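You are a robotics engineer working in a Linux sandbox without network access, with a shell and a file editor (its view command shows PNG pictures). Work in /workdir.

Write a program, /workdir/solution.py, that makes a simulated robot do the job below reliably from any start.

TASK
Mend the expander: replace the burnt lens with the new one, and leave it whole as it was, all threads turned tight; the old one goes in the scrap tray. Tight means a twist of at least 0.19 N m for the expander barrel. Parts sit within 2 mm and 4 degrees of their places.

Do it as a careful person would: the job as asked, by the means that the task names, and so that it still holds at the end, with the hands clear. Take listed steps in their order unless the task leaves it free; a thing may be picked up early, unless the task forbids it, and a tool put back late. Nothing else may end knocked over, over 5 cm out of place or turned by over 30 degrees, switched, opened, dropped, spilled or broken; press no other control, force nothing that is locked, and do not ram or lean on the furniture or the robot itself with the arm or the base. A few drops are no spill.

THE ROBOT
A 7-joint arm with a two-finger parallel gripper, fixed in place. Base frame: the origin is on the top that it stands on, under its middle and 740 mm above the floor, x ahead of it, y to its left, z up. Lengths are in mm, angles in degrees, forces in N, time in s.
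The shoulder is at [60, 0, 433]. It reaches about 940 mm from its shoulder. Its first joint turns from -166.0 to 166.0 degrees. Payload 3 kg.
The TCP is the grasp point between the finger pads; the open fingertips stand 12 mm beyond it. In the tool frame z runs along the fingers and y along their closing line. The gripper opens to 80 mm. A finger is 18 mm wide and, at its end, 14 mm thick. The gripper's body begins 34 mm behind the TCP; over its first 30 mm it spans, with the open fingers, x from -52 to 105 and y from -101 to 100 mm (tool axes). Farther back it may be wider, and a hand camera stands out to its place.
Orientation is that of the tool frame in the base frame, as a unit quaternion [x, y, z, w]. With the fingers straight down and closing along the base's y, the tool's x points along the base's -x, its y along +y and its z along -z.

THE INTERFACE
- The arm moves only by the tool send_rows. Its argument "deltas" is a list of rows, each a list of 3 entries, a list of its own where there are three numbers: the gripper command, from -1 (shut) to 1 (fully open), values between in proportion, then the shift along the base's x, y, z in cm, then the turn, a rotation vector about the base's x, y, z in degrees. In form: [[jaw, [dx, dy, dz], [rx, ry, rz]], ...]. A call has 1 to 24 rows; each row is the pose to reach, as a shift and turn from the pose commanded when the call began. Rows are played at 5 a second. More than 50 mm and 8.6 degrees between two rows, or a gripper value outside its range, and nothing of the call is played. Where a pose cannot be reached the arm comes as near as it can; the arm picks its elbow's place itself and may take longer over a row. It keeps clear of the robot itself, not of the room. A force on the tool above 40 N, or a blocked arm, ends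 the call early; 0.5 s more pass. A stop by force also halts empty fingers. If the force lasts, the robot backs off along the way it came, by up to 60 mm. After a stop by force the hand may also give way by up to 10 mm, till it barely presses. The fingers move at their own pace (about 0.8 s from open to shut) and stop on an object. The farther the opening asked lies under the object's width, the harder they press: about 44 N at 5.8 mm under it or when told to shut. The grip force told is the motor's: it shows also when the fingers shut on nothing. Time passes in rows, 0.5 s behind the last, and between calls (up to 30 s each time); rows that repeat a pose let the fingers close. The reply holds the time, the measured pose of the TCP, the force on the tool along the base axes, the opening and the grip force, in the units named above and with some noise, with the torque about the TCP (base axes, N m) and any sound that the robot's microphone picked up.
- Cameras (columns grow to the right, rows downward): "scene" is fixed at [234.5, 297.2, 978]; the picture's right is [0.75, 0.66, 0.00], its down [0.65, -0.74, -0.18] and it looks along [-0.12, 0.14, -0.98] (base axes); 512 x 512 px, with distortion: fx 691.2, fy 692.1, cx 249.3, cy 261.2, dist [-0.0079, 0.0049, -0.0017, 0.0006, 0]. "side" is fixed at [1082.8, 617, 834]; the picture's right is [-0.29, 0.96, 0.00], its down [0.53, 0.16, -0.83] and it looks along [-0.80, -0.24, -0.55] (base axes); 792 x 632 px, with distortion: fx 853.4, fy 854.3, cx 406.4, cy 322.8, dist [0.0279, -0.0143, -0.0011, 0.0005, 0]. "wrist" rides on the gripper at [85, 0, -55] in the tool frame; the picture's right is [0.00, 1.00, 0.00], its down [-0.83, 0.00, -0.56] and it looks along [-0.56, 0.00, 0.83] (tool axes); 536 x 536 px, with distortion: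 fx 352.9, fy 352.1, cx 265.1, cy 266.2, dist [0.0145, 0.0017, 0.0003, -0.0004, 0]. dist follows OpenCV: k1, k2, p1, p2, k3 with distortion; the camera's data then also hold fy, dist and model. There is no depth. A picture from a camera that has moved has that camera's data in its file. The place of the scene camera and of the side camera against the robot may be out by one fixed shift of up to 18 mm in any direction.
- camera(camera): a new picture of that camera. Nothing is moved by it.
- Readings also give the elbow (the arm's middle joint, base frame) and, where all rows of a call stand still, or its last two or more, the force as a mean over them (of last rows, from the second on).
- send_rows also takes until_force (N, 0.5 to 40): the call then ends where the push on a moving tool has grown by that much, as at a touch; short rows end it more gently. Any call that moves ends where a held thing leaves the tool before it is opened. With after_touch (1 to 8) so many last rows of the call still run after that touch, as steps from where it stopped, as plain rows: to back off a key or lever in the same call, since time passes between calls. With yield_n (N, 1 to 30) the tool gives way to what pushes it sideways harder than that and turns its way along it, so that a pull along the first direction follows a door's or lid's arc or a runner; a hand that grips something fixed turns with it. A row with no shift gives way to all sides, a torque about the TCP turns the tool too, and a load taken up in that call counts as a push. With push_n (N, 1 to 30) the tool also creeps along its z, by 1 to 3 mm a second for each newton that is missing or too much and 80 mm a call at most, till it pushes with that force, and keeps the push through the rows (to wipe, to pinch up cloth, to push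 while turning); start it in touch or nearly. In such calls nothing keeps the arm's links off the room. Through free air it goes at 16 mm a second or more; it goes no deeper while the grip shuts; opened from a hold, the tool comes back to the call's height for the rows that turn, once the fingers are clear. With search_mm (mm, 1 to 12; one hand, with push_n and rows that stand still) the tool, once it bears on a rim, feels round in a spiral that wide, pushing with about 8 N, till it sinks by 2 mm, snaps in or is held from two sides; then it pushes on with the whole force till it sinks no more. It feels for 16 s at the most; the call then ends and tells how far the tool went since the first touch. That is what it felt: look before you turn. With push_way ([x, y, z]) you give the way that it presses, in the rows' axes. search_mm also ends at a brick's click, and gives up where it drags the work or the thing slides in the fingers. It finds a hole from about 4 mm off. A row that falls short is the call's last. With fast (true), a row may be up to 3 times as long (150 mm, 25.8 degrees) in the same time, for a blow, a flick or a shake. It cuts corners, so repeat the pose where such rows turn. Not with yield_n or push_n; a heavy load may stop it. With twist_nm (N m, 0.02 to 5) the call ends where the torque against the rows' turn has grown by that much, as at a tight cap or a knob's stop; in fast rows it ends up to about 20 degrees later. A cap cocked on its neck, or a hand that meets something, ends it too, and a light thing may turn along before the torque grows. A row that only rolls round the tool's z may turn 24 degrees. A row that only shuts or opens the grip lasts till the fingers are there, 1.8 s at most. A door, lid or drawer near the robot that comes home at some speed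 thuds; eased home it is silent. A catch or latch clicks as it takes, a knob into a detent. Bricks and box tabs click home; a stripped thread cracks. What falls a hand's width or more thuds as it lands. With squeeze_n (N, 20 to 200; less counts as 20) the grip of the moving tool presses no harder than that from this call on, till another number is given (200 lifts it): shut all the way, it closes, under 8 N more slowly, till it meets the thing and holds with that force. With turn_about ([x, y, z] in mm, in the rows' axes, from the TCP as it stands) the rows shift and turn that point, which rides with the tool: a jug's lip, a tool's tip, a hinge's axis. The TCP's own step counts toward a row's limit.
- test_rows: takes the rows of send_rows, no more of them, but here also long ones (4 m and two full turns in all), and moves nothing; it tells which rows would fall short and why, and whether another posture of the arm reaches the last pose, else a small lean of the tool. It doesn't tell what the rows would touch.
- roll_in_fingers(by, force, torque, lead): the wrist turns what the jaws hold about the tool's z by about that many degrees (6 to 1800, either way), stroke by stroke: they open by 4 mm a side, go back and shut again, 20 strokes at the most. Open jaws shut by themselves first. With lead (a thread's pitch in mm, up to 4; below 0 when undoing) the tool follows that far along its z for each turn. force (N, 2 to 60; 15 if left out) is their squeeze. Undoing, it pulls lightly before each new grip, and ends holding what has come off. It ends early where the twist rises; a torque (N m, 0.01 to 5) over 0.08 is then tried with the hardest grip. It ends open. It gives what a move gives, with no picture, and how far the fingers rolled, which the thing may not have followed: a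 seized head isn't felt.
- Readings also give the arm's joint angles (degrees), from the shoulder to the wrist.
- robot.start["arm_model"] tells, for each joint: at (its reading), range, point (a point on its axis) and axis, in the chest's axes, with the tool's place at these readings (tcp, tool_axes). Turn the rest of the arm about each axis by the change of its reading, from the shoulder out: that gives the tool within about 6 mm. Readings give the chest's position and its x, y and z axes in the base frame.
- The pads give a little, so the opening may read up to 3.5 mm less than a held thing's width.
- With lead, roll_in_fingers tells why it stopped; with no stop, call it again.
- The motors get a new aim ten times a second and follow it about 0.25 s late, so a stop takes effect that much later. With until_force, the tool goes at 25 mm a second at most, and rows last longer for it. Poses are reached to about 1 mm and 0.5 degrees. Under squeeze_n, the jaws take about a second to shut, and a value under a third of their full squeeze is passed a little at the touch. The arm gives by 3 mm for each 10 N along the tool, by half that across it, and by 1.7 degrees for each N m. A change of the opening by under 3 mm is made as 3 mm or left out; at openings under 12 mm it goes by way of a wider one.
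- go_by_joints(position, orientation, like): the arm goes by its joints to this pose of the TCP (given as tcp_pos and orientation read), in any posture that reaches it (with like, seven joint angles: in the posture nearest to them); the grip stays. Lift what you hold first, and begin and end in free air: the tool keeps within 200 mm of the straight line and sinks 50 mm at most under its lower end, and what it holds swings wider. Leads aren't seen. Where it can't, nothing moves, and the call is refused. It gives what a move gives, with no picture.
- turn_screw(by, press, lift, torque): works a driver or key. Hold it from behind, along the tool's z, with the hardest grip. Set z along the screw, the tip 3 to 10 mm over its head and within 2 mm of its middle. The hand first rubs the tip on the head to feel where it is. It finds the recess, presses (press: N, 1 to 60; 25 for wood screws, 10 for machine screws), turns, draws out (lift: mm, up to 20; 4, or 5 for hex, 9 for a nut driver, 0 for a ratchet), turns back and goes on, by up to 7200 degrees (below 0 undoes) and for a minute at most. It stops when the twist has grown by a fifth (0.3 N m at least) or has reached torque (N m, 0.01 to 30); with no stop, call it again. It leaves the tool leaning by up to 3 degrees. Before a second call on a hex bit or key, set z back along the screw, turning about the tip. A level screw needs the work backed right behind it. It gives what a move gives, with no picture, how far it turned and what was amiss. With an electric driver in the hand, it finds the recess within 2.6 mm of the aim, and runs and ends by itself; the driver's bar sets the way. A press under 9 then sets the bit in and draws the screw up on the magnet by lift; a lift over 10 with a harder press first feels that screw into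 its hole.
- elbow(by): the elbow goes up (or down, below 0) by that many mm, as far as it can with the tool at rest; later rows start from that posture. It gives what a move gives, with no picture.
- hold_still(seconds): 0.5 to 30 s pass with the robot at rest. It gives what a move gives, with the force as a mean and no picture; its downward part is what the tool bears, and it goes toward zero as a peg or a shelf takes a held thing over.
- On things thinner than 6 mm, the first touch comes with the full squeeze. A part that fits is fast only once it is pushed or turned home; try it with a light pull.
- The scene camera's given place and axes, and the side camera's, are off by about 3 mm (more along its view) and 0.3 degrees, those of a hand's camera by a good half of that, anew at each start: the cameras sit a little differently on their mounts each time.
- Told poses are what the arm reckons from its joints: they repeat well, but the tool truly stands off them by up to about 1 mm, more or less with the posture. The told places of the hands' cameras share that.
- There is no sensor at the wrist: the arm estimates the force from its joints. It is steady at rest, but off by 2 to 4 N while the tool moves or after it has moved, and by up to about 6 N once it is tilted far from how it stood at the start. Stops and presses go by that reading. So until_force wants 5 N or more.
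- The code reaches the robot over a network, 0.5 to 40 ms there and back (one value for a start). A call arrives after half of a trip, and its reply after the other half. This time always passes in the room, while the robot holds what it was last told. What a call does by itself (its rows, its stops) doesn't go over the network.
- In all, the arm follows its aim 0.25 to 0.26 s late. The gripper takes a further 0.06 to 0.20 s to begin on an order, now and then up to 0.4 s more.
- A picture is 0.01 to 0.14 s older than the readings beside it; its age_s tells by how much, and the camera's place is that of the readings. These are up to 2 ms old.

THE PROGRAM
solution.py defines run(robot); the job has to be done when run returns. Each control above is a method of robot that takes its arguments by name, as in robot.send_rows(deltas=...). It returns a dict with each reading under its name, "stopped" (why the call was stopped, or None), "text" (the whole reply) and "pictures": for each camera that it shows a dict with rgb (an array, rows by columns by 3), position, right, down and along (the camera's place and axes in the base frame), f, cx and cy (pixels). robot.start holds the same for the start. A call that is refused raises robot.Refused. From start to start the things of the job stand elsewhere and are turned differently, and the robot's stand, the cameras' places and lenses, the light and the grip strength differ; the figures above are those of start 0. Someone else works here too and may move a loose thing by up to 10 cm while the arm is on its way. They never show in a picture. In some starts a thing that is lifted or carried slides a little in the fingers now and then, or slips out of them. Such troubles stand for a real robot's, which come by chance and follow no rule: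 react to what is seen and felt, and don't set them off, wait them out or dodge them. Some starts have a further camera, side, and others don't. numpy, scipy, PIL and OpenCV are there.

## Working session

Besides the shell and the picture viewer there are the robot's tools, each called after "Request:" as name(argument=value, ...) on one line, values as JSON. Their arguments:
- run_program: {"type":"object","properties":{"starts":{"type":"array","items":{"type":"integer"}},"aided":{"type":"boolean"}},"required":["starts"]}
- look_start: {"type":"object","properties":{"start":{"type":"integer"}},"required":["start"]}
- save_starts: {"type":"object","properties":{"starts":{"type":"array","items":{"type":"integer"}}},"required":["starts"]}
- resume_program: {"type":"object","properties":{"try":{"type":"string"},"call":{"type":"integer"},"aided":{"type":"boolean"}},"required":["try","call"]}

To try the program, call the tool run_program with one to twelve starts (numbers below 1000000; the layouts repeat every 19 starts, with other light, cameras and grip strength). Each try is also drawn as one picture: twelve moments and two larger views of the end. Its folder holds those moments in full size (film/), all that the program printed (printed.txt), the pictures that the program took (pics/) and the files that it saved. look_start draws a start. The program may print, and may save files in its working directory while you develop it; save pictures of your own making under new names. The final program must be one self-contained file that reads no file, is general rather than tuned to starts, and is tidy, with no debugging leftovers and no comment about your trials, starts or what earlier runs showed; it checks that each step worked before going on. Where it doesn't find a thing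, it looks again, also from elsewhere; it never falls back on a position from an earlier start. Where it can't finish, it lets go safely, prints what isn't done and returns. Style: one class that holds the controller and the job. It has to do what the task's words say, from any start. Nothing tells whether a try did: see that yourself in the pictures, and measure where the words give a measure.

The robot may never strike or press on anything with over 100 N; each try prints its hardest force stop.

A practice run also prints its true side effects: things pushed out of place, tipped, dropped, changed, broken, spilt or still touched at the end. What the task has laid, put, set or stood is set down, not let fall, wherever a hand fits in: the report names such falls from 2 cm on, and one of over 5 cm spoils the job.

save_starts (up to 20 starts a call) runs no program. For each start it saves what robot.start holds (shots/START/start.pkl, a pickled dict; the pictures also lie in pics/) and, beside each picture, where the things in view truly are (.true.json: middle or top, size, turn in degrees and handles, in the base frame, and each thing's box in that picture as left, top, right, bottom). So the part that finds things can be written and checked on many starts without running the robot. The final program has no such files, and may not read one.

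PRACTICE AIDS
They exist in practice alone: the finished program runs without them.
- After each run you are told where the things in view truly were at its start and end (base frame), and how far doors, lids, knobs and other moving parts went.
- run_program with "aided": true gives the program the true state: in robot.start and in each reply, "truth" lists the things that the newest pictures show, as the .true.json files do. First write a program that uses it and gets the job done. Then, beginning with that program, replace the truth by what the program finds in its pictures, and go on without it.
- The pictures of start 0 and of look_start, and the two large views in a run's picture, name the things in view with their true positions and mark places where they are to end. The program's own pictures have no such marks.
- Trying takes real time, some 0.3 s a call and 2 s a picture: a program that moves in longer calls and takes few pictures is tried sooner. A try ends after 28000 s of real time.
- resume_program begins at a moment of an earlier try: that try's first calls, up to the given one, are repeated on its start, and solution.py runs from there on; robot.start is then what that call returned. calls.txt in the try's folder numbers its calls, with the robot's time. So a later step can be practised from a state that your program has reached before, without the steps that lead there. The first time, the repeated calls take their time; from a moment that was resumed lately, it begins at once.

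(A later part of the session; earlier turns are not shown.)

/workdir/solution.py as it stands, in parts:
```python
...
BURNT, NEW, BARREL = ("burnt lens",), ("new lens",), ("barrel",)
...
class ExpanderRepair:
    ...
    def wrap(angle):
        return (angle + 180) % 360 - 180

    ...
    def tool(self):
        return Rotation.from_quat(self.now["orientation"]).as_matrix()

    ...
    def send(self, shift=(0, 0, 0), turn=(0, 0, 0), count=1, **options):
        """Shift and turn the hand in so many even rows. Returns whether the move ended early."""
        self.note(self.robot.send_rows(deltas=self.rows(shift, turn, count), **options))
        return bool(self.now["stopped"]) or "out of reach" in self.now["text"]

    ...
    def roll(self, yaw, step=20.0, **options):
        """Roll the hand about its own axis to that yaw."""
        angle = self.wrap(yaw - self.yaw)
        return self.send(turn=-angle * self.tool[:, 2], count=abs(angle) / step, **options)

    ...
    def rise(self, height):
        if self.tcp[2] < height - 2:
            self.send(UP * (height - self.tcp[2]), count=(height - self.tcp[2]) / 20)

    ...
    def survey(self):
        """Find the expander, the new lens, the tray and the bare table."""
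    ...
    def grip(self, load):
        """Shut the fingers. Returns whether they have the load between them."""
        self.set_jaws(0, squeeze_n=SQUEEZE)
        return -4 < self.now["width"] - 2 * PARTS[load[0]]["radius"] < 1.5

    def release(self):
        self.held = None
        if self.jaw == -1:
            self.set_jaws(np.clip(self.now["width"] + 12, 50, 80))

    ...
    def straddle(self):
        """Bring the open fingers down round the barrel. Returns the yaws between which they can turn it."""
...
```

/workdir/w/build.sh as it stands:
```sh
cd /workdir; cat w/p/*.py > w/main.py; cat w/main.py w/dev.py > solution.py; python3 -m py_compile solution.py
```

Request:
run_program(starts=[3,0])

```text
start 3: the program ran to its end; ended at 155 s after 94 calls; force stops 0; side effects: none; picture: runs/024_start3/film.png
truly, at the start (base frame, mm): new lens middle [297.0, -6.0, 9.0], turned 123.0 degrees; output lens middle [280.0, 147.0, 83.0], turned 0.0 degrees; pressure ring middle [280.0, 147.0, 95.0], turned 0.0 degrees; expander barrel middle [280.0, 147.0, 69.0], turned 0.0 degrees; exp scrap top [411.0, 175.0, 4.0], turned -78.0 degrees; expander leaflet middle [303.0, 429.0, 133.0], turned 12.0 degrees; scrap tray middle [411.0, 175.0, 13.0], turned -78.0 degrees
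truly, at the end (base frame, mm): new lens middle [297.0, -6.0, 9.0], turned 123.0 degrees; output lens middle [280.0, 147.0, 83.0], turned 0.0 degrees; pressure ring middle [280.0, 147.0, 95.0], turned 0.0 degrees; expander barrel middle [280.0, 147.0, 69.0], turned 8.0 degrees; exp scrap top [411.0, 175.0, 4.0], turned -78.0 degrees; scrap tray middle [411.0, 175.0, 13.0], turned -78.0 degrees; expander leaflet middle [303.0, 429.0, 133.0], turned 12.0 degrees; slotted post middle [635.0, 257.0, 55.0], turned -2.0 degrees; guard roof middle [670.0, 112.0, 16.0], turned 0.0 degrees
free 0.1 ['-20.2(-0.02)', '-20.0(-0.11)', '-19.9(0.04)', '-19.9(0.06)', '-20.1(-0.01)', '-20.1(0.02)', '-20.1(-0.01)', '-19.8(-0.05)']
free fast 0.15 -170.7(0.02)
free fast 0.2 -170.7(-0.04)
free fast 0.3 -170.2(-0.19)
23.7 0.8:0.84 2.9:0.66 5.1:0.46 7.1:0.60 9.3:0.50 11.4:0.38 13.2:0.23 15.4:0.44 17.9:0.15 19.7:0.32 21.8:0.23 22.7:0.54 25.0:0.65 26.9:0.66
0.3 S0.5(-0.13) S0.7(-0.19) S1.5(-0.30) | 0.4 S5.2(-0.01) S5.2(0.25) S1.8(-0.03) | 0.5 S10.1(-0.06) S0.3(-0.20) S1.5(-0.05) | 0.6 S14.9(0.07) S0.5(-0.08) S3.8(-0.19) | 0.3 S0.7(-0.19) S10.8(-0.19) S3.7(-0.11) | 0.4 S14.5(-0.23) S0.2(-0.24) S1.6(-0.13) | 0.5 S7.8(0.19) S0.2(-0.03) S3.3(-0.15) | 0.6 S10.8(0.15) S0.6(-0.09) S4.3(-0.08) |

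start 0: the program ran to its end; ended at 155 s after 94 calls; force stops 0; side effects: none; picture: runs/024_start0/film.png
truly, at the start (base frame, mm): new lens middle [234.0, 335.0, 9.0], turned 35.0 degrees; output lens middle [94.0, 302.0, 83.0], turned 45.0 degrees; pressure ring middle [94.0, 302.0, 95.0], turned 45.0 degrees; expander barrel middle [94.0, 302.0, 69.0], turned 45.0 degrees; exp scrap top [122.0, 473.0, 4.0], turned 52.0 degrees
truly, at the end (base frame, mm): new lens middle [234.0, 335.0, 9.0], turned 35.0 degrees; output lens middle [94.0, 302.0, 83.0], turned 45.0 degrees; pressure ring middle [94.0, 302.0, 95.0], turned 45.0 degrees; expander barrel middle [94.0, 302.0, 69.0], turned 53.0 degrees; exp scrap top [122.0, 473.0, 4.0], turned 52.0 degrees; scrap tray middle [122.0, 473.0, 13.0], turned 52.0 degrees; expander leaflet middle [-66.0, 603.0, 133.0], turned 42.0 degrees; slotted post middle [267.0, 631.0, 55.0], turned 43.0 degrees; guard roof middle [394.0, 553.0, 16.0], turned 45.0 degrees
free 0.1 ['-20.6(-0.06)', '-19.8(-0.03)', '-20.2(-0.15)', '-19.9(-0.08)', 'S10.1(0.03)', '-19.9(-0.05)', '-20.2(-0.11)', '-20.0(-0.05)']
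free fast 0.15 -170.6(-0.09)
free fast 0.2 -171.3(-0.08)
free fast 0.3 -170.6(-0.10)
41.4 0.8:0.70 3.0:0.44 5.5:0.18 7.6:0.10 7.9:1.00 9.9:1.13 12.1:1.10 13.8:1.04 16.4:1.03 18.1:0.90 20.2:0.81 22.8:0.67 25.5:0.05 27.6:0.31
0.3 S0.0(0.01) S0.0(-0.05) S0.7(-0.19) | 0.4 S6.6(0.06) S0.1(0.16) S1.6(-0.30) | 0.5 S7.7(-0.11) S0.4(-0.28) S8.7(-0.22) | 0.6 S11.2(-0.23) S0.3(-0.15) S1.2(0.09) | 0.3 S3.0(-0.06) S1.4(0.02) S0.9(-0.20) | 0.4 S4.7(-0.29) S4.9(0.03) S1.5(0.07) | 0.5 S14.3(-0.08) S0.4(-0.26) S1.9(-0.04) | 0.6 S10.7(-0.03) S0.5(-0.35) S1.6(0.04) |
```

```bash
cd /workdir; sh w/build.sh; cat >> solution.py <<'E'
def _run(robot):
    e = ExpanderRepair(robot); e.survey(); low, high = e.straddle()
    def tr():
        r = robot.camera(camera='wrist'); return 'B%.0f' % [t['yaw'] for t in r['truth'] if t['name'] == 'expander barrel'][0]
    def tw(th, step, ang=20):
        y = e.yaw; s = e.roll(y - ang, step=step, twist_nm=th); return '%s%.1f(%.2f)' % ('S' if s else '-', e.wrap(y - e.yaw), e.now['wrist_torque'][2])
    def plain(a):
        y = e.yaw; e.send(turn=a * e.tool[:, 2], count=abs(a) / 1.5); return 'P%.1f(%.2f)' % (e.wrap(y - e.yaw), e.now['wrist_torque'][2])
    def away():
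        e.grip(BARREL); y = e.yaw; out = [tr()]
        for k in range(7):
            e.send(turn=-0.5 * e.tool[:, 2]); out.append('%.1f:%.2f' % (e.wrap(e.yaw - y), e.now['wrist_torque'][2]))
        e.roll(e.yaw + 40); e.release(); e.grip(BARREL)
        print('   away', *out)
    e.roll((low + high) / 2 - 20); print(tr()); away()
    print('fast', tw(0.5, 15, 90), tr(), 'slow', tw(0.5, 1.5), tr(), e.release(), tr()); away()
    print('fast', tw(0.5, 15, 90), tr(), 'slow', tw(0.5, 1.5), tr(), plain(3), tr(), e.release(), tr()); away()
    print('mid', tw(0.5, 4, 70), tr(), 'slow', tw(0.5, 1.5), tr(), plain(3), tr(), e.release(), tr()); away()
    print('slow', tw(0.3, 2, 48), tr(), e.release(), tr()); away()
    print('fast', tw(0.25, 15, 90), tr(), 'slow', tw(0.3, 1.5), tr(), plain(2), tr(), e.release(), tr()); away()
    e.release(); e.rise(150)
E
```

```text
(no output)
```

Request:
run_program(starts=[3,0], aided=true)

```text
start 3: the program ran to its end; ended at 123 s after 123 calls; force stops 0; side effects: none; picture: runs/025_start3/film.png
truly, at the start (base frame, mm): new lens middle [297.0, -6.0, 9.0], turned 123.0 degrees; output lens middle [280.0, 147.0, 83.0], turned 0.0 degrees; pressure ring middle [280.0, 147.0, 95.0], turned 0.0 degrees; expander barrel middle [280.0, 147.0, 69.0], turned 0.0 degrees; exp scrap top [411.0, 175.0, 4.0], turned -78.0 degrees; expander leaflet middle [303.0, 429.0, 133.0], turned 12.0 degrees; scrap tray middle [411.0, 175.0, 13.0], turned -78.0 degrees
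truly, at the end (base frame, mm): new lens middle [297.0, -6.0, 9.0], turned 123.0 degrees; output lens middle [280.0, 147.0, 83.0], turned 0.0 degrees; pressure ring middle [280.0, 147.0, 95.0], turned 0.0 degrees; expander barrel middle [280.0, 147.0, 69.0], turned 43.0 degrees; exp scrap top [411.0, 175.0, 4.0], turned -78.0 degrees; scrap tray middle [411.0, 175.0, 13.0], turned -78.0 degrees; expander leaflet middle [303.0, 429.0, 133.0], turned 12.0 degrees; slotted post middle [635.0, 257.0, 55.0], turned -2.0 degrees; guard roof middle [670.0, 112.0, 16.0], turned 0.0 degrees
B0
   away B0 0.3:-0.40 0.8:0.20 1.3:0.22 1.8:-0.20 2.2:-0.34 2.6:0.34 3.0:0.08
fast S51.6(-0.23) B8 slow -19.9(0.35) B0 None B0
   away B0 0.5:-0.41 0.9:-0.34 1.7:-0.36 2.1:-0.19 2.5:0.38 3.0:0.41 3.4:0.24
fast S48.1(0.37) B11 slow -19.2(0.41) B0 P2.3(0.99) B0 None B0
   away B0 0.0:0.01 0.4:0.01 1.0:-0.20 1.4:-0.27 1.8:-0.29 2.3:-0.14 2.9:-0.32
mid S40.9(-0.07) B0 slow S0.6(-0.18) B0 P1.2(0.79) B0 None B0
   away B0 0.1:-0.06 0.7:-0.21 0.9:-0.22 1.6:-0.45 2.3:-0.24 2.4:-0.16 3.1:-0.08
slow S28.8(-0.15) B11 None B11
   away B11 0.5:-0.35 0.9:-0.28 1.3:0.32 1.9:0.15 2.2:0.01 2.6:-0.26 3.3:-0.27
fast S48.3(-0.24) B8 slow S5.0(-0.22) B3 P0.9(0.30) B2 None B2
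   away B2 0.0:-0.30 0.6:-0.22 0.9:-0.10 1.3:-0.11 1.9:-0.28 2.5:-0.19 3.1:-0.11

start 0: the program ran to its end; ended at 124 s after 123 calls; force stops 2, the hardest at 40 N; side effects: none; picture: runs/025_start0/film.png
truly, at the start (base frame, mm): new lens middle [234.0, 335.0, 9.0], turned 35.0 degrees; output lens middle [94.0, 302.0, 83.0], turned 45.0 degrees; pressure ring middle [94.0, 302.0, 95.0], turned 45.0 degrees; expander barrel middle [94.0, 302.0, 69.0], turned 45.0 degrees; exp scrap top [122.0, 473.0, 4.0], turned 52.0 degrees
truly, at the end (base frame, mm): new lens middle [234.0, 335.0, 9.0], turned 35.0 degrees; output lens middle [94.0, 302.0, 83.0], turned 45.0 degrees; pressure ring middle [94.0, 302.0, 95.0], turned 45.0 degrees; expander barrel middle [94.0, 302.0, 69.0], turned 86.0 degrees; exp scrap top [122.0, 473.0, 4.0], turned 52.0 degrees; scrap tray middle [122.0, 473.0, 13.0], turned 52.0 degrees; expander leaflet middle [-66.0, 603.0, 133.0], turned 42.0 degrees; slotted post middle [267.0, 631.0, 55.0], turned 43.0 degrees; guard roof middle [394.0, 553.0, 16.0], turned 45.0 degrees
B45
   away B45 0.3:0.26 0.8:0.21 1.1:0.26 1.6:0.10 2.1:0.06 2.5:0.08 3.0:0.19
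fast S44.5(0.25) B46 slow S2.0(0.47) B45 None B45
   away B45 0.3:0.37 0.7:-0.42 1.1:-0.50 1.7:0.26 2.4:0.27 2.7:-0.41 3.1:0.09
fast S42.4(0.32) B57 slow S13.0(0.00) B45 P2.0(0.27) B45 None B45
   away B45 -0.2:0.86 -0.1:-0.06 0.4:0.64 0.8:0.79 1.3:0.04 1.8:-0.34 2.2:0.23
mid S40.1(0.81) B45 slow S-0.1(0.30) B45 P2.2(1.03) B45 None B45
   away B45 -0.3:-0.13 -0.3:0.28 0.4:0.65 0.7:0.08 1.3:-0.22 1.7:-0.32 1.9:-0.23
  ! 86 send [93.2, 298.2, 81.1] stopped in row 11: the force on the tool passed its limit at 40 N (the readings are from a []
slow S17.0(0.17) B66 None B67
   away B66 0.9:-0.16 0.9:0.15 1.3:-0.20 2.0:-0.31 2.8:0.21 3.0:0.09 3.4:-0.25
fast S61.8(-0.28) B49 slow S3.1(0.49) B45 P1.1(1.21) B45 None B45
  ! 117 send [91.5, 298.1, 76.6] stopped in row 1: the force on the tool passed its limit at 40 N (the readings are from af []
   away B45 -0.8:-0.10 -0.6:-0.36 -0.1:-0.27 -0.1:0.77 0.4:-0.43 0.7:0.39 1.1:-0.40
```

```bash
cd /workdir; ls; ls w w/p; cat w/build.sh; wc -l w/p/*; cat w/p/0head.py w/p/1geo.py
```

```text
__pycache__
pics
runs
shots
solution.py
start0
w
w:
a.png
aim.py
b.png
base.py
build.sh
c1.py
dev.py
e.py
ed.py
exp.sh
k2.py
k3.py
kin.py
kin0.py
lg.sh
lib.py
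m2.py
m_scene.png
m_side.png
m_wrist.png
main.py
mont.py
p
p_old1
plate.py
rl.py
s1.py
sheet.py
t1.py
t2.py
t3.py
t4.py
t5.py
t6.py
tr.py
tr.sh

w/p:
0head.py
1geo.py
2see.py
3arm.py
4room.py
5move.py
6find.py
7job.py
cd /workdir; cat w/p/*.py > w/main.py; cat w/main.py w/dev.py > solution.py; python3 -m py_compile solution.py
   70 w/p/0head.py
   44 w/p/1geo.py
  137 w/p/2see.py
   31 w/p/3arm.py
   90 w/p/4room.py
  108 w/p/5move.py
  132 w/p/6find.py
  267 w/p/7job.py
  879 total
"""Replace the burnt lens of the beam expander and screw its barrel tight again.

Lengths are in mm and angles in degrees. A load is a tuple of parts that stand on one another,
lowest first; its place is the middle of its foot. The hand's yaw is the heading of its camera side.
An InterruptedError is a mishap, after which the robot takes stock and goes on; other errors end the job.
"""
import cv2
import numpy as np
from scipy.spatial.transform import Rotation

# seat: height of the foot in the expander; grip: height of the TCP over the foot;
# band: a colour that runs round the part, and the height of its lower edge over the foot
PARTS = {
    "burnt lens": dict(colour="red", radius=21, height=18, seat=37, grip=18.7, band=("red", 5)),
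    "new lens": dict(colour="red", radius=21, height=18, seat=37, grip=18.7, band=("red", 5)),
    "spacer": dict(colour="green", radius=21, height=29, seat=50, grip=26, band=("green", 5)),
    "output lens": dict(colour="blue", radius=21, height=18, seat=74, grip=18.7, band=("blue", 5)),
    "pressure ring": dict(colour="gold", radius=21, height=15, seat=87, grip=18.7, band=("gold", 5)),
    "barrel": dict(colour="black", radius=27, height=77.5, seat=30, grip=57.5, band=("yellow", 14.5)),
}
BURNT, NEW, BARREL = ("burnt lens",), ("new lens",), ("barrel",)
PILE = ("spacer", "output lens", "pressure ring")
WHOLE = NEW + PILE + BARREL
LOADS = [BURNT, NEW, BARREL] + [PILE[low:high] for low in range(3) for high in range(low + 1, 4)]
SPIGOT = 5
THREAD_TURN, PITCH = 1440, 1
TRAY_SIDES, TRAY_RIM, TRAY_FLOOR = (100, 110), 25, 4
# hue, and the saturations at which the likeness begins and is full, with the table as white
COLOURS = {"red": (-10, 0.1, 0.5), "green": (148, 0.1, 0.35), "blue": (-130, 0.4, 0.75),
           "gold": (41, 0.15, 0.5), "yellow": (52, 0.15, 0.4)}
# blocks (x, y, turn, half length, half width, rounding, top): the robot's mounting plate and its column
ROBOT_BLOCKS = [(-20, 40, 0, 170, 170, 0, 100), (60, 0, 0, 0, 0, 95, 500)]
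# rough joint angles for a hand straight ahead with yaw 0, within CLOSE_REACH of the shoulder and beyond
CLOSE_POSTURE, FAR_POSTURE = (10, 25, -20, 155, -148, 0, -40), (0, 10, 0, 150, 0, 20, -180)
CLOSE_REACH = 330
TRAVEL_HEIGHT, LOOK_HEIGHT, SURVEY_HEIGHT = 135, 30, 400
FINGERTIP, SQUEEZE = 12, 40
CELL, MAP_REACH = 2.0, 700
UP = np.array([0.0, 0.0, 1.0])


class ExpanderRepair:
    def __init__(self, robot):
        self.robot, self.now = robot, robot.start
        self.jaw = min(robot.start["width"] / 40 - 1, 1.0)
        model, chest = robot.start["arm_model"], np.array(robot.start["chest axes"], float)
        self.zero, self.limits = np.array(model["at"]), np.array(model["range"])
        self.pivots = model["point"] @ chest + robot.start["chest position"]
        self.axes = model["axis"] @ chest
        self.axes /= np.linalg.norm(self.axes, axis=1, keepdims=True)
        self.tcp_zero, self.tool_zero = model["tcp"] @ chest + robot.start["chest position"], self.tool
        self.shoulder = self.pivots[0, :2]
        self.cells = self.shoulder + np.dstack(np.meshgrid(*[np.arange(-MAP_REACH, MAP_REACH, CELL)] * 2))
        self.table_colour = None
        self.mount = np.zeros(3)    # how far the wrist camera sits off its told place
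        self.table_map = None       # for each cell, how far it lies inside the bare table
        self.air_map = None         # and how far it lies from the things that are not tracked
        self.axis = None            # the expander's
        self.tray = None            # x, y, turn
        self.places = {}            # of the loads that stand about loose
        self.seen = set()           # those of them that the newest picture shows
        self.moved = False          # whether it shows something away from where it was
        self.stacked = BURNT + PILE + BARREL    # the parts in the expander
        self.wound = THREAD_TURN    # how far the barrel is screwed on
        self.tight = False          # whether it has been tightened again
        self.held = None
        self.hang = np.zeros(3)     # the held load's foot from the TCP: along the yaw, to its left, up
        self.yaws = {}              # the yaw at which each load was last taken or put
        self.cramped = []           # places and yaws at which the arm would meet itself

    # ---- geometry ----

    @staticmethod
    def heading(angle):
        angle = np.radians(angle)
        return np.stack([np.cos(angle), np.sin(angle)], -1)

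    @staticmethod
    def upright(yaw, lean=0.0):
        return Rotation.from_euler("ZXY", [yaw, 180, lean], degrees=True).as_matrix()

    @staticmethod
    def wrap(angle):
        return (angle + 180) % 360 - 180

    @staticmethod
    def apart(place, other):
        return np.linalg.norm(np.asarray(place)[..., :2] - np.asarray(other)[..., :2], axis=-1)

    @staticmethod
    def turned(points, angle):
        """Points turned about the vertical."""
        return points @ Rotation.from_euler("z", angle, degrees=True).as_matrix().T

    @staticmethod
    def depth(region):
        """For each cell of the map, how far it lies inside the region; below 0 outside."""
        inside, outside = (cv2.distanceTransform(part.astype(np.uint8), cv2.DIST_L2, 5) for part in (region, ~region))
        return np.clip(inside - outside, -MAP_REACH, MAP_REACH) * CELL

    @staticmethod
    def sections(load):
        """Colour, radius, lower and upper height of each part's body over the load's foot."""
        foot = PARTS[load[0]]["seat"]
        return [(part["colour"], part["radius"], part["seat"] - foot + SPIGOT * (part["colour"] != "black"),
                 part["seat"] - foot + part["height"]) for part in map(PARTS.get, load)]

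    def height(self, load):
        return self.sections(load)[-1][3]

    def polar(self, place):
        x, y = np.moveaxis(np.asarray(place)[..., :2] - self.shoulder, -1, 0)
        return np.hypot(x, y), np.degrees(np.arctan2(y, x))
```

```bash
cd /workdir; cat w/p/7job.py
```

```text
    # ---- handling ----

    def grip(self, load):
        """Shut the fingers. Returns whether they have the load between them."""
        self.set_jaws(0, squeeze_n=SQUEEZE)
        return -4 < self.now["width"] - 2 * PARTS[load[0]]["radius"] < 1.5

    def release(self):
        self.held = None
        if self.jaw == -1:
            self.set_jaws(np.clip(self.now["width"] + 12, 50, 80))

    def take(self, load, hang):
        self.held, self.hang = load, hang
        self.places.pop(load, None)
        self.stacked = tuple(part for part in self.stacked if part not in load)

    def check_hold(self):
        """See which parts of the load are still in the fingers, and how far they have slid."""
        view, load = self.look(), self.held
        for lost, part in enumerate(load):
            hang = self.hang + UP * (PARTS[part]["seat"] - PARTS[load[0]]["seat"])
            slide = self.slide(view, part, self.tcp + self.turned(hang, self.yaw),
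                               hang[2] + PARTS[part]["height"] + FINGERTIP)
            self.log("hold", part, slide, hang)
            if slide is not None:
                self.held, self.hang = load[lost:], hang - UP * slide * (slide > 1.5)
                if lost:
                    raise InterruptedError(f"the {load[0]} has slipped out of the fingers")
                return

    def pick(self, load):
        """Look at a load from above and from close by, and take hold of it."""
        # where the robot's plate leaves little room at the expander, the hand keeps away from it
        aside = 0 if self.stance(load, self.seat(load))[1] > 8 else 5
        self.set_jaws(self.opening(load))
        for _ in range(4):
            place = self.places.get(load, self.seat(load))
            yaw = self.station(load, place, aside)
            self.look()
            if self.moved:
                continue
            if load in self.places and load not in self.seen:
                break
            place = self.places.get(load, place)
            self.move(place + UP * (self.height(load) + LOOK_HEIGHT), yaw, until_force=10)
            found, share, _ = self.fit([self.look()], load, place)
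            self.log("inspect", load[0], place, found - place, share)
            if share < 0.45 or self.moved:
                continue
            place = found if load in self.places else place
            grip = place + self.turned(np.array([aside, 0, PARTS[load[0]]["grip"]]), yaw)
            if self.move(grip + 5 * UP, yaw, step=5, until_force=8) or self.move(grip, yaw, step=2, until_force=8):
                continue
            if self.grip(load):
                self.yaws[load] = yaw
                self.take(load, self.turned(place - self.tcp, -yaw) * [1, 0, 1])
                return
            self.set_jaws(self.opening(load))
        self.places.pop(load, None)
        raise InterruptedError(f"the {load[0]} could not be taken where it was")

    def carry(self, target):
        """Take the held load above the place that target() gives. Returns that place and the yaw."""
        for _ in range(4):
            place = target()
            yaw = self.yaws[self.held] = self.station(self.held, place, -self.hang[0])
            self.check_hold()
            if not self.moved:
                break
        return place, yaw

    def gap(self, place):
        """How far the held load's foot is above that place."""
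        return self.tcp[2] + self.hang[2] - place[2]

    def lower(self, place, yaw):
        """Bring the held load's foot down on that place, or till it meets something."""
        self.touch(place - self.turned(self.hang, yaw), yaw)
        if self.gap(place) > 1.5:
            self.check_hold()
        self.log("lowered", self.held[0], place, self.gap(place))

    def set_down(self, target):
        """Stand the held load at the place that target() gives, and see that it stands."""
        load = self.held
        for _ in range(3):
            place, yaw = self.carry(target)
            place = self.grounded(self.tray if self.in_tray(place) else place)
            self.lower(place, yaw)
            if self.gap(place) < 8:
                break
            self.table_map[self.apart(self.cells, place) < 30] = 0
        self.release()
        self.places[load] = place
        self.rise(TRAVEL_HEIGHT)
        self.look()
        if load not in self.seen:
            del self.places[load]
            raise InterruptedError(f"the {load[0]} does not stand where it was put")

    def park(self):
        self.set_down(lambda: self.parking(self.held))

    def insert(self):
        """Set the held load into the expander, working it past the rims that stop it short."""
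        load = self.held
        seat, yaw = self.carry(lambda: self.seat(load))
        over_ring = [self.seat(PILE) + UP * (self.height(PILE) - SPIGOT)] if load == BARREL else []
        for place in over_ring + [seat]:
            self.lower(place, yaw)
            if self.gap(place) > 1.5:
                self.send(count=8, push_n=10)
                self.log("pressed", self.gap(place))
            if self.gap(place) > 2.5:
                self.send(count=4, push_n=10, search_mm=3)
                self.log("searched", self.gap(place))
            if self.gap(place) > 2.5:
                raise InterruptedError(f"the {load[0]} did not go in")
        self.release()
        self.stacked += load
        self.move(seat + UP * (self.height(load) + LOOK_HEIGHT), yaw)
        if not self.seated(self.look(), load[-1]):
            raise InterruptedError(f"the {load[-1]} does not sit in its place")

    # ---- the barrel's thread ----

    def straddle(self):
        """Bring the open fingers down round the barrel. Returns the yaws between which they can turn it."""
        low, high = self.stroke()
        middle = (low + high) / 2
        self.set_jaws(self.opening(BARREL))
        self.hover(BARREL, self.seat(BARREL), middle)
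        if self.wound == THREAD_TURN:
            self.axis = self.fit([self.look()], BARREL, self.seat(BARREL))[0][:2]
            self.log("barrel", self.axis, low, high)
        if self.move(self.seat(BARREL) + UP * PARTS["barrel"]["grip"], middle, step=5, until_force=8):
            raise InterruptedError("the hand met something over the barrel")
        return low, high

    def turn_barrel(self, first, last, **options):
        """Grip the barrel anew at the first yaw and turn it to the last. Returns whether that ended early."""
        self.release()
        self.roll(first)
        self.move(self.seat(BARREL) + UP * PARTS["barrel"]["grip"], first)
        if not self.grip(BARREL):
            raise InterruptedError("the barrel could not be gripped")
        if self.wound == 0:
            self.send(-1.5 * UP)
        self.stroke_start = self.tcp, self.yaw
        stopped = self.roll(last, **options)
        self.wound -= self.wrap(self.yaw - self.stroke_start[1])
        return stopped

    def unscrew(self):
        """Undo the barrel stroke by stroke till it follows a light pull."""
        low, high = self.straddle()
        centres = []
        while self.wound > -THREAD_TURN:
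            self.turn_barrel(low, high)
            if self.wound > 200:
                # the hand, shut on the barrel, has gone round the expander's true axis
                start, yaw = self.stroke_start
                spin = np.exp(1j * np.radians(self.yaw - yaw))
                centres.append((complex(*self.tcp[:2]) - spin * complex(*start[:2])) / (1 - spin))
                centre = np.mean(centres[len(centres) // 2:])
                self.axis = np.array([centre.real, centre.imag])
                continue
            start = self.tcp
            stopped = self.send(7 * UP, count=5, until_force=9)
            self.log("pull", self.wound, self.tcp[2] - start[2], stopped, self.axis)
            if not stopped and self.tcp[2] - start[2] > 4:
                self.wound = 0
                self.take(BARREL, UP * (self.seat(BARREL)[2] - start[2]))
                return
        raise RuntimeError("the barrel did not come off")

    def tighten(self):
        """Screw the barrel on till it stands a firm twist, and see that it has gone all the way."""
        low, high = self.straddle()
        while not self.tight:
            twist = 0.5
            if self.turn_barrel(high, low, step=15, twist_nm=twist):
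                start = self.yaw
                self.tight = self.roll(start - 20, step=1.5, twist_nm=twist)
                self.wound += self.wrap(start - self.yaw)
                self.log("final", self.wound, self.wrap(self.yaw - start), self.now["wrist_torque"], self.tight)
            if self.wound > 2 * THREAD_TURN:
                raise RuntimeError("the barrel did not get tight")
        self.release()
        if self.wound < THREAD_TURN - 90:
            self.tight = False
            self.unscrew()
            raise InterruptedError("the barrel jammed before it was home")
        self.rise(TRAVEL_HEIGHT)
        if not self.seated(self.look(), "barrel"):
            raise InterruptedError("the barrel does not sit in its place")
        self.overlook(self.polar(self.axis)[1])
        self.look()

    # ---- the job ----

    def scrapped(self):
        return BURNT in self.places and self.in_tray(self.places[BURNT])

    def step(self):
        """Do the next thing that the job needs. Returns False when there is none."""
        opening = self.stacked[:1] == BURNT
        if opening and self.stacked[-1:] == BARREL:
            self.unscrew()
            self.park()
        elif opening and not self.mount.any():
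            self.calibrate()
        elif opening and self.stacked[1:]:
            self.pick(self.stacked[1:])
            self.park()
        elif opening or BURNT in self.places and not self.scrapped():
            self.pick(BURNT)
            self.set_down(lambda: self.grounded(self.tray))
        elif self.stacked != WHOLE:
            self.pick(next(load for load in self.places if load[0] == WHOLE[len(self.stacked)]))
            self.insert()
        elif not self.tight:
            self.tighten()
        else:
            return False
        return True

    def mend(self):
        self.survey()
        for mishaps in range(12):
            try:
                if mishaps:
                    self.take_stock()
                while self.step():
                    pass
                return
            except InterruptedError as mishap:
                print(f"Taking stock: {mishap}.")
                self.log("MISHAP", mishap)
        raise RuntimeError("there were too many mishaps")

    def withdraw(self):
        """Set down what is held, if that can be done, and lift the open hand clear."""
        for move in (lambda: self.held and self.park(), self.release, lambda: self.rise(TRAVEL_HEIGHT + 30)):
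            try:
                move()
            except Exception as error:
                print(f"While withdrawing: {error}.")

    def run(self):
        try:
            self.mend()
        except Exception as error:
            print(f"Stopped: {error}.")
            self.log(traceback.format_exc())
            self.withdraw()
        goals = {"the burnt lens is not in the scrap tray": self.scrapped(),
                 "the new lens is not fitted": self.stacked[:1] == NEW,
                 "the expander is not whole": self.stacked[1:] == WHOLE[1:],
                 "the barrel has not been tightened": self.tight}
        undone = [goal for goal, reached in goals.items() if not reached]
        print("Not done: " + "; ".join(undone) + "." if undone else "The expander is mended.")


def run(robot):
    ExpanderRepair(robot).run()
```

```bash
cd /workdir; cat w/p/5move.py w/p/4room.py
```

```text
    # ---- moving ----

    @property
    def tcp(self):
        return np.array(self.now["tcp_pos"], float)

    @property
    def tool(self):
        return Rotation.from_quat(self.now["orientation"]).as_matrix()

    @property
    def yaw(self):
        return np.degrees(np.arctan2(self.tool[0, 1], -self.tool[1, 1]))

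    def rows(self, shift, turn, count):
        count = int(np.clip(np.ceil(count), 1, 24))
        return [[self.jaw, (np.multiply(shift, share) / 10).tolist(), np.multiply(turn, share).tolist()]
                for share in np.arange(1, count + 1) / count]

    def note(self, reply):
        """Keep a move's readings, and break off the work at hand if the load has left the fingers."""
        self.now = reply
        if self.held and reply["width"] < 8:
            load, self.held = self.held, None
            raise InterruptedError(f"the {load[0]} has slipped out of the fingers")

    def send(self, shift=(0, 0, 0), turn=(0, 0, 0), count=1, **options):
        """Shift and turn the hand in so many even rows. Returns whether the move ended early."""
        self.note(self.robot.send_rows(deltas=self.rows(shift, turn, count), **options))
        return bool(self.now["stopped"]) or "out of reach" in self.now["text"]

    def reaches(self, place):
        """Whether the hand can go straight there without the arm meeting itself."""
        rows = self.rows(place - self.tcp, (0, 0, 0), np.linalg.norm(place - self.tcp) / 15)
        return "every row is in reach" in self.robot.test_rows(deltas=rows)["text"]

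    def move(self, place, yaw, step=25.0, **options):
        """Go straight to a near pose with the fingers down."""
        shift = place - self.tcp
        turn = Rotation.from_matrix(self.upright(yaw) @ self.tool.T).as_rotvec(degrees=True)
        return self.send(shift, turn, max(np.linalg.norm(shift) / step, np.linalg.norm(turn) / 8), **options)

    def roll(self, yaw, step=20.0, **options):
        """Roll the hand about its own axis to that yaw."""
        angle = self.wrap(yaw - self.yaw)
        return self.send(turn=-angle * self.tool[:, 2], count=abs(angle) / step, **options)

    def set_jaws(self, width, **options):
        self.jaw = width / 40 - 1
        self.send(count=2, **options)

    def rise(self, height):
        if self.tcp[2] < height - 2:
            self.send(UP * (height - self.tcp[2]), count=(height - self.tcp[2]) / 20)

    def swing(self, goal, splits=3):
        """Go by the joints to these angles; a way that is refused is tried again in halves."""
        tcp, tool, _, _ = self.forward(goal[None])
        try:
            self.note(self.robot.go_by_joints(position=tcp[0].tolist(), like=goal.tolist(),
                                              orientation=Rotation.from_matrix(tool[0]).as_quat().tolist()))
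        except self.robot.Refused:
            if not splits:
                raise
            self.swing((goal + self.now["joint angles"]) / 2, splits - 1)
            self.swing(goal, splits - 1)

    def travel(self, place, yaw, lean=0.0):
        """Go through free air. Where the wrist changes sides, a waypoint keeps the hand on its way."""
        goal = self.posture(place, yaw, lean)
        if abs(goal[4] - self.now["joint angles"][4]) > 80:
            halfway = (goal + self.now["joint angles"]) / 2
            halfway[0] += self.polar((place + self.tcp) / 2)[1] - self.polar(self.forward(halfway[None])[0][0])[1]
            self.swing(halfway)
        self.swing(goal)

    def hover(self, load, place, yaw):
        """Lift the hand over everything on the table and take it above the place."""
        height = max(TRAVEL_HEIGHT, place[2] + self.height(load) + LOOK_HEIGHT)
        if self.held:
            height = max(TRAVEL_HEIGHT, 112 - self.hang[2])
        self.rise(height)
        if self.tcp[2] > 2 * TRAVEL_HEIGHT:
            self.overlook(self.polar(place)[1])
        self.travel(np.r_[place[:2], height], yaw)

    def station(self, load, place, aside):
        """Take the hand above the place, at a yaw at which it can come down there. Returns the yaw."""
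        for _ in range(8):
            yaw, known, _ = self.stance(load, place, aside)
            if known < 0:
                break
            grip = place + self.turned(np.array([aside, 0, PARTS[load[0]]["grip"]]), yaw)
            self.hover(load, np.r_[grip[:2], place[2]], yaw)
            if self.reaches(grip - 3 * UP):
                return yaw
            self.cramped.append((place, yaw))
        raise RuntimeError(f"the hand has no room for the {load[0]}")

    def overlook(self, bearing):
        """Take the hand high up, with its camera looking down on the table at that bearing."""
        self.travel(np.r_[self.shoulder + 380 * self.heading(bearing), SURVEY_HEIGHT], bearing + 180, lean=20)

    def touch(self, place, yaw):
        """Come down gently to a little under the place, or till something is met."""
        if self.tcp[2] < place[2] + 12 or not self.move(place + 11 * UP, yaw, step=5, until_force=8):
            self.move(place - 3.5 * UP, yaw, step=1.2, until_force=6)

    # ---- room for the hand ----

    def blocks(self, load, place):
        """What may be in the way when the hand has the load at that place."""
        blocks = ROBOT_BLOCKS + [(*stand[:2], 0, 0, 0, PARTS[other[0]]["radius"], stand[2] + self.height(other))
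                                 for other, stand in self.places.items() if other != load]
        if self.apart(place, self.axis) > 20:
            top = max([42] + [self.seat((part,))[2] + PARTS[part]["height"] for part in self.stacked])
            blocks += [(*self.axis, 0, 0, 0, 62, 14), (*self.axis, 0, 0, 0, 27, top)]
        if self.in_tray(place):
            return blocks + [(*(self.tray[:2] + 69 * self.heading(turn)), turn, 20, 90, 0, TRAY_RIM)
                             for turn in self.tray[2] + np.arange(0, 360, 90)]
        return blocks + [(*self.tray, 54, 54, 0, TRAY_RIM)]

    @staticmethod
    def clearance(points, blocks):
        """How far each point is beside or above the nearest block."""
        least = np.full(points.shape[:-1], np.inf)
        for x, y, turn, length, width, rounding, top in blocks:
            local = (points[..., 0] - x + 1j * (points[..., 1] - y)) * np.exp(-1j * np.radians(turn))
            out = np.array([abs(local.real) - length, abs(local.imag) - width])
            beside = np.hypot(*np.maximum(out, 0)) + np.minimum(out.max(0), 0) - rounding
            least = np.minimum(least, np.maximum(beside, points[..., 2] - top))
        return least

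    def read(self, chart, points):
        """What a map holds under these points."""
        cells = np.clip((points[..., :2] - self.cells[0, 0]) / CELL, 0, len(self.cells) - 1).astype(int)
        return chart[cells[..., 1], cells[..., 0]]

    def opening(self, load):
        return 2 * PARTS[load[0]]["radius"] + 12

    def room(self, load, place, yaws, aside=0.0):
        """For each yaw, the hand's clearance from the known things and from the table's unknown ones.

        aside moves the TCP off the load's axis towards the camera. A yaw that joint 7 lacks has no room.
        """
        half = self.opening(load) / 2
        fingers = [(x, side * (half + out), up) for x in (-9, 9) for side in (-1, 1)
                   for out, up in ((0, -FINGERTIP), (16, -FINGERTIP), (23, 0), (28, 9))]
        body = [(x, y, 34) for x in (-28, 0, 28) for y in np.linspace(-101, 101, 17)]
        fittings = [(x, y, 34) for x in (-52, 60, 82, 105) for y in (-20, 0, 20)]
        tcp = place + UP * PARTS[load[0]]["grip"]
        points = np.array([tcp + self.turned(np.array(fingers + body + fittings) + [aside, 0, 0], yaw) for yaw in yaws])
        known = self.clearance(points, self.blocks(load, place)).min(1)
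        roll = self.posture(tcp, 0)[6] - yaws - self.limits[6].mean()
        known[abs(self.wrap(roll)) > np.ptp(self.limits[6]) / 2 - 20] = -100
        for other, yaw in self.cramped:
            known[(abs(self.wrap(yaws - yaw)) < 15) & (self.apart(place, other) < 20)] = -100
        return known, self.read(self.air_map, points).min(1)

    def stance(self, load, place, aside=0.0):
        """The best yaw for the hand with the load at that place, and its two clearances there."""
        usual = self.polar(place)[1] - (0 if self.polar(place)[0] < CLOSE_REACH else 60)
        turns = np.arange(-180, 180, 3.0)
        yaws = self.yaws.get(load, usual) + turns
        known, unknown = self.room(load, place, yaws, aside)
        scores = np.minimum(known, 15) - 30 * (known < 2) + 0.3 * np.clip(unknown, -40, 15) - 0.02 * abs(turns)
        best = scores.argmax()
        return yaws[best], known[best], unknown[best]

    def stroke(self):
        """The widest span of yaws, short of half a turn, through which the hand can turn the barrel."""
        tcp = self.seat(BARREL) + UP * PARTS["barrel"]["grip"]
        yaws = self.posture(tcp, 0)[6] - self.limits[6].mean() + np.arange(-180, 180, 3.0)
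        known, unknown = self.room(BARREL, self.seat(BARREL), yaws)
        span = max(np.split(yaws, np.flatnonzero((known < 4) | (unknown < -20))), key=len)[1:]
        if len(span) < 10:
            raise RuntimeError("the hand has no room to turn the barrel")
        half = min(np.ptp(span) / 2, 85)
        return span.mean() - half, span.mean() + half

    def parking(self, load):
        """A bare spot near the expander that leaves the hand room there and at everything else."""
        spots = self.cells[::6, ::6].reshape(-1, 2)
        spots = np.c_[spots, np.zeros(len(spots))]
        spots = spots[(self.read(self.table_map, spots) > 45)
                      & (self.clearance(spots, self.blocks(load, self.shoulder)) > 40)]
        reach = self.polar(spots)[0]
        shortfalls = [140 - self.apart(spots, self.axis), 125 - self.apart(spots, self.tray), 235 - reach,
                      75 - self.read(self.table_map, spots), 110 - self.read(self.air_map, spots),
                      *[145 - self.apart(spots, stand) for stand in self.places.values()]]
        costs = np.square(np.maximum(shortfalls, 0)).sum(0) + 2 * self.apart(spots, self.axis)
        costs += 200 * ((reach < CLOSE_REACH) != (self.polar(self.axis)[0] < CLOSE_REACH))
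        for spot in spots[np.argsort(costs)[:300]]:
            if min(self.stance(load, spot)[1:]) > 10:
                return spot
        raise RuntimeError("there is no free spot on the table")
```

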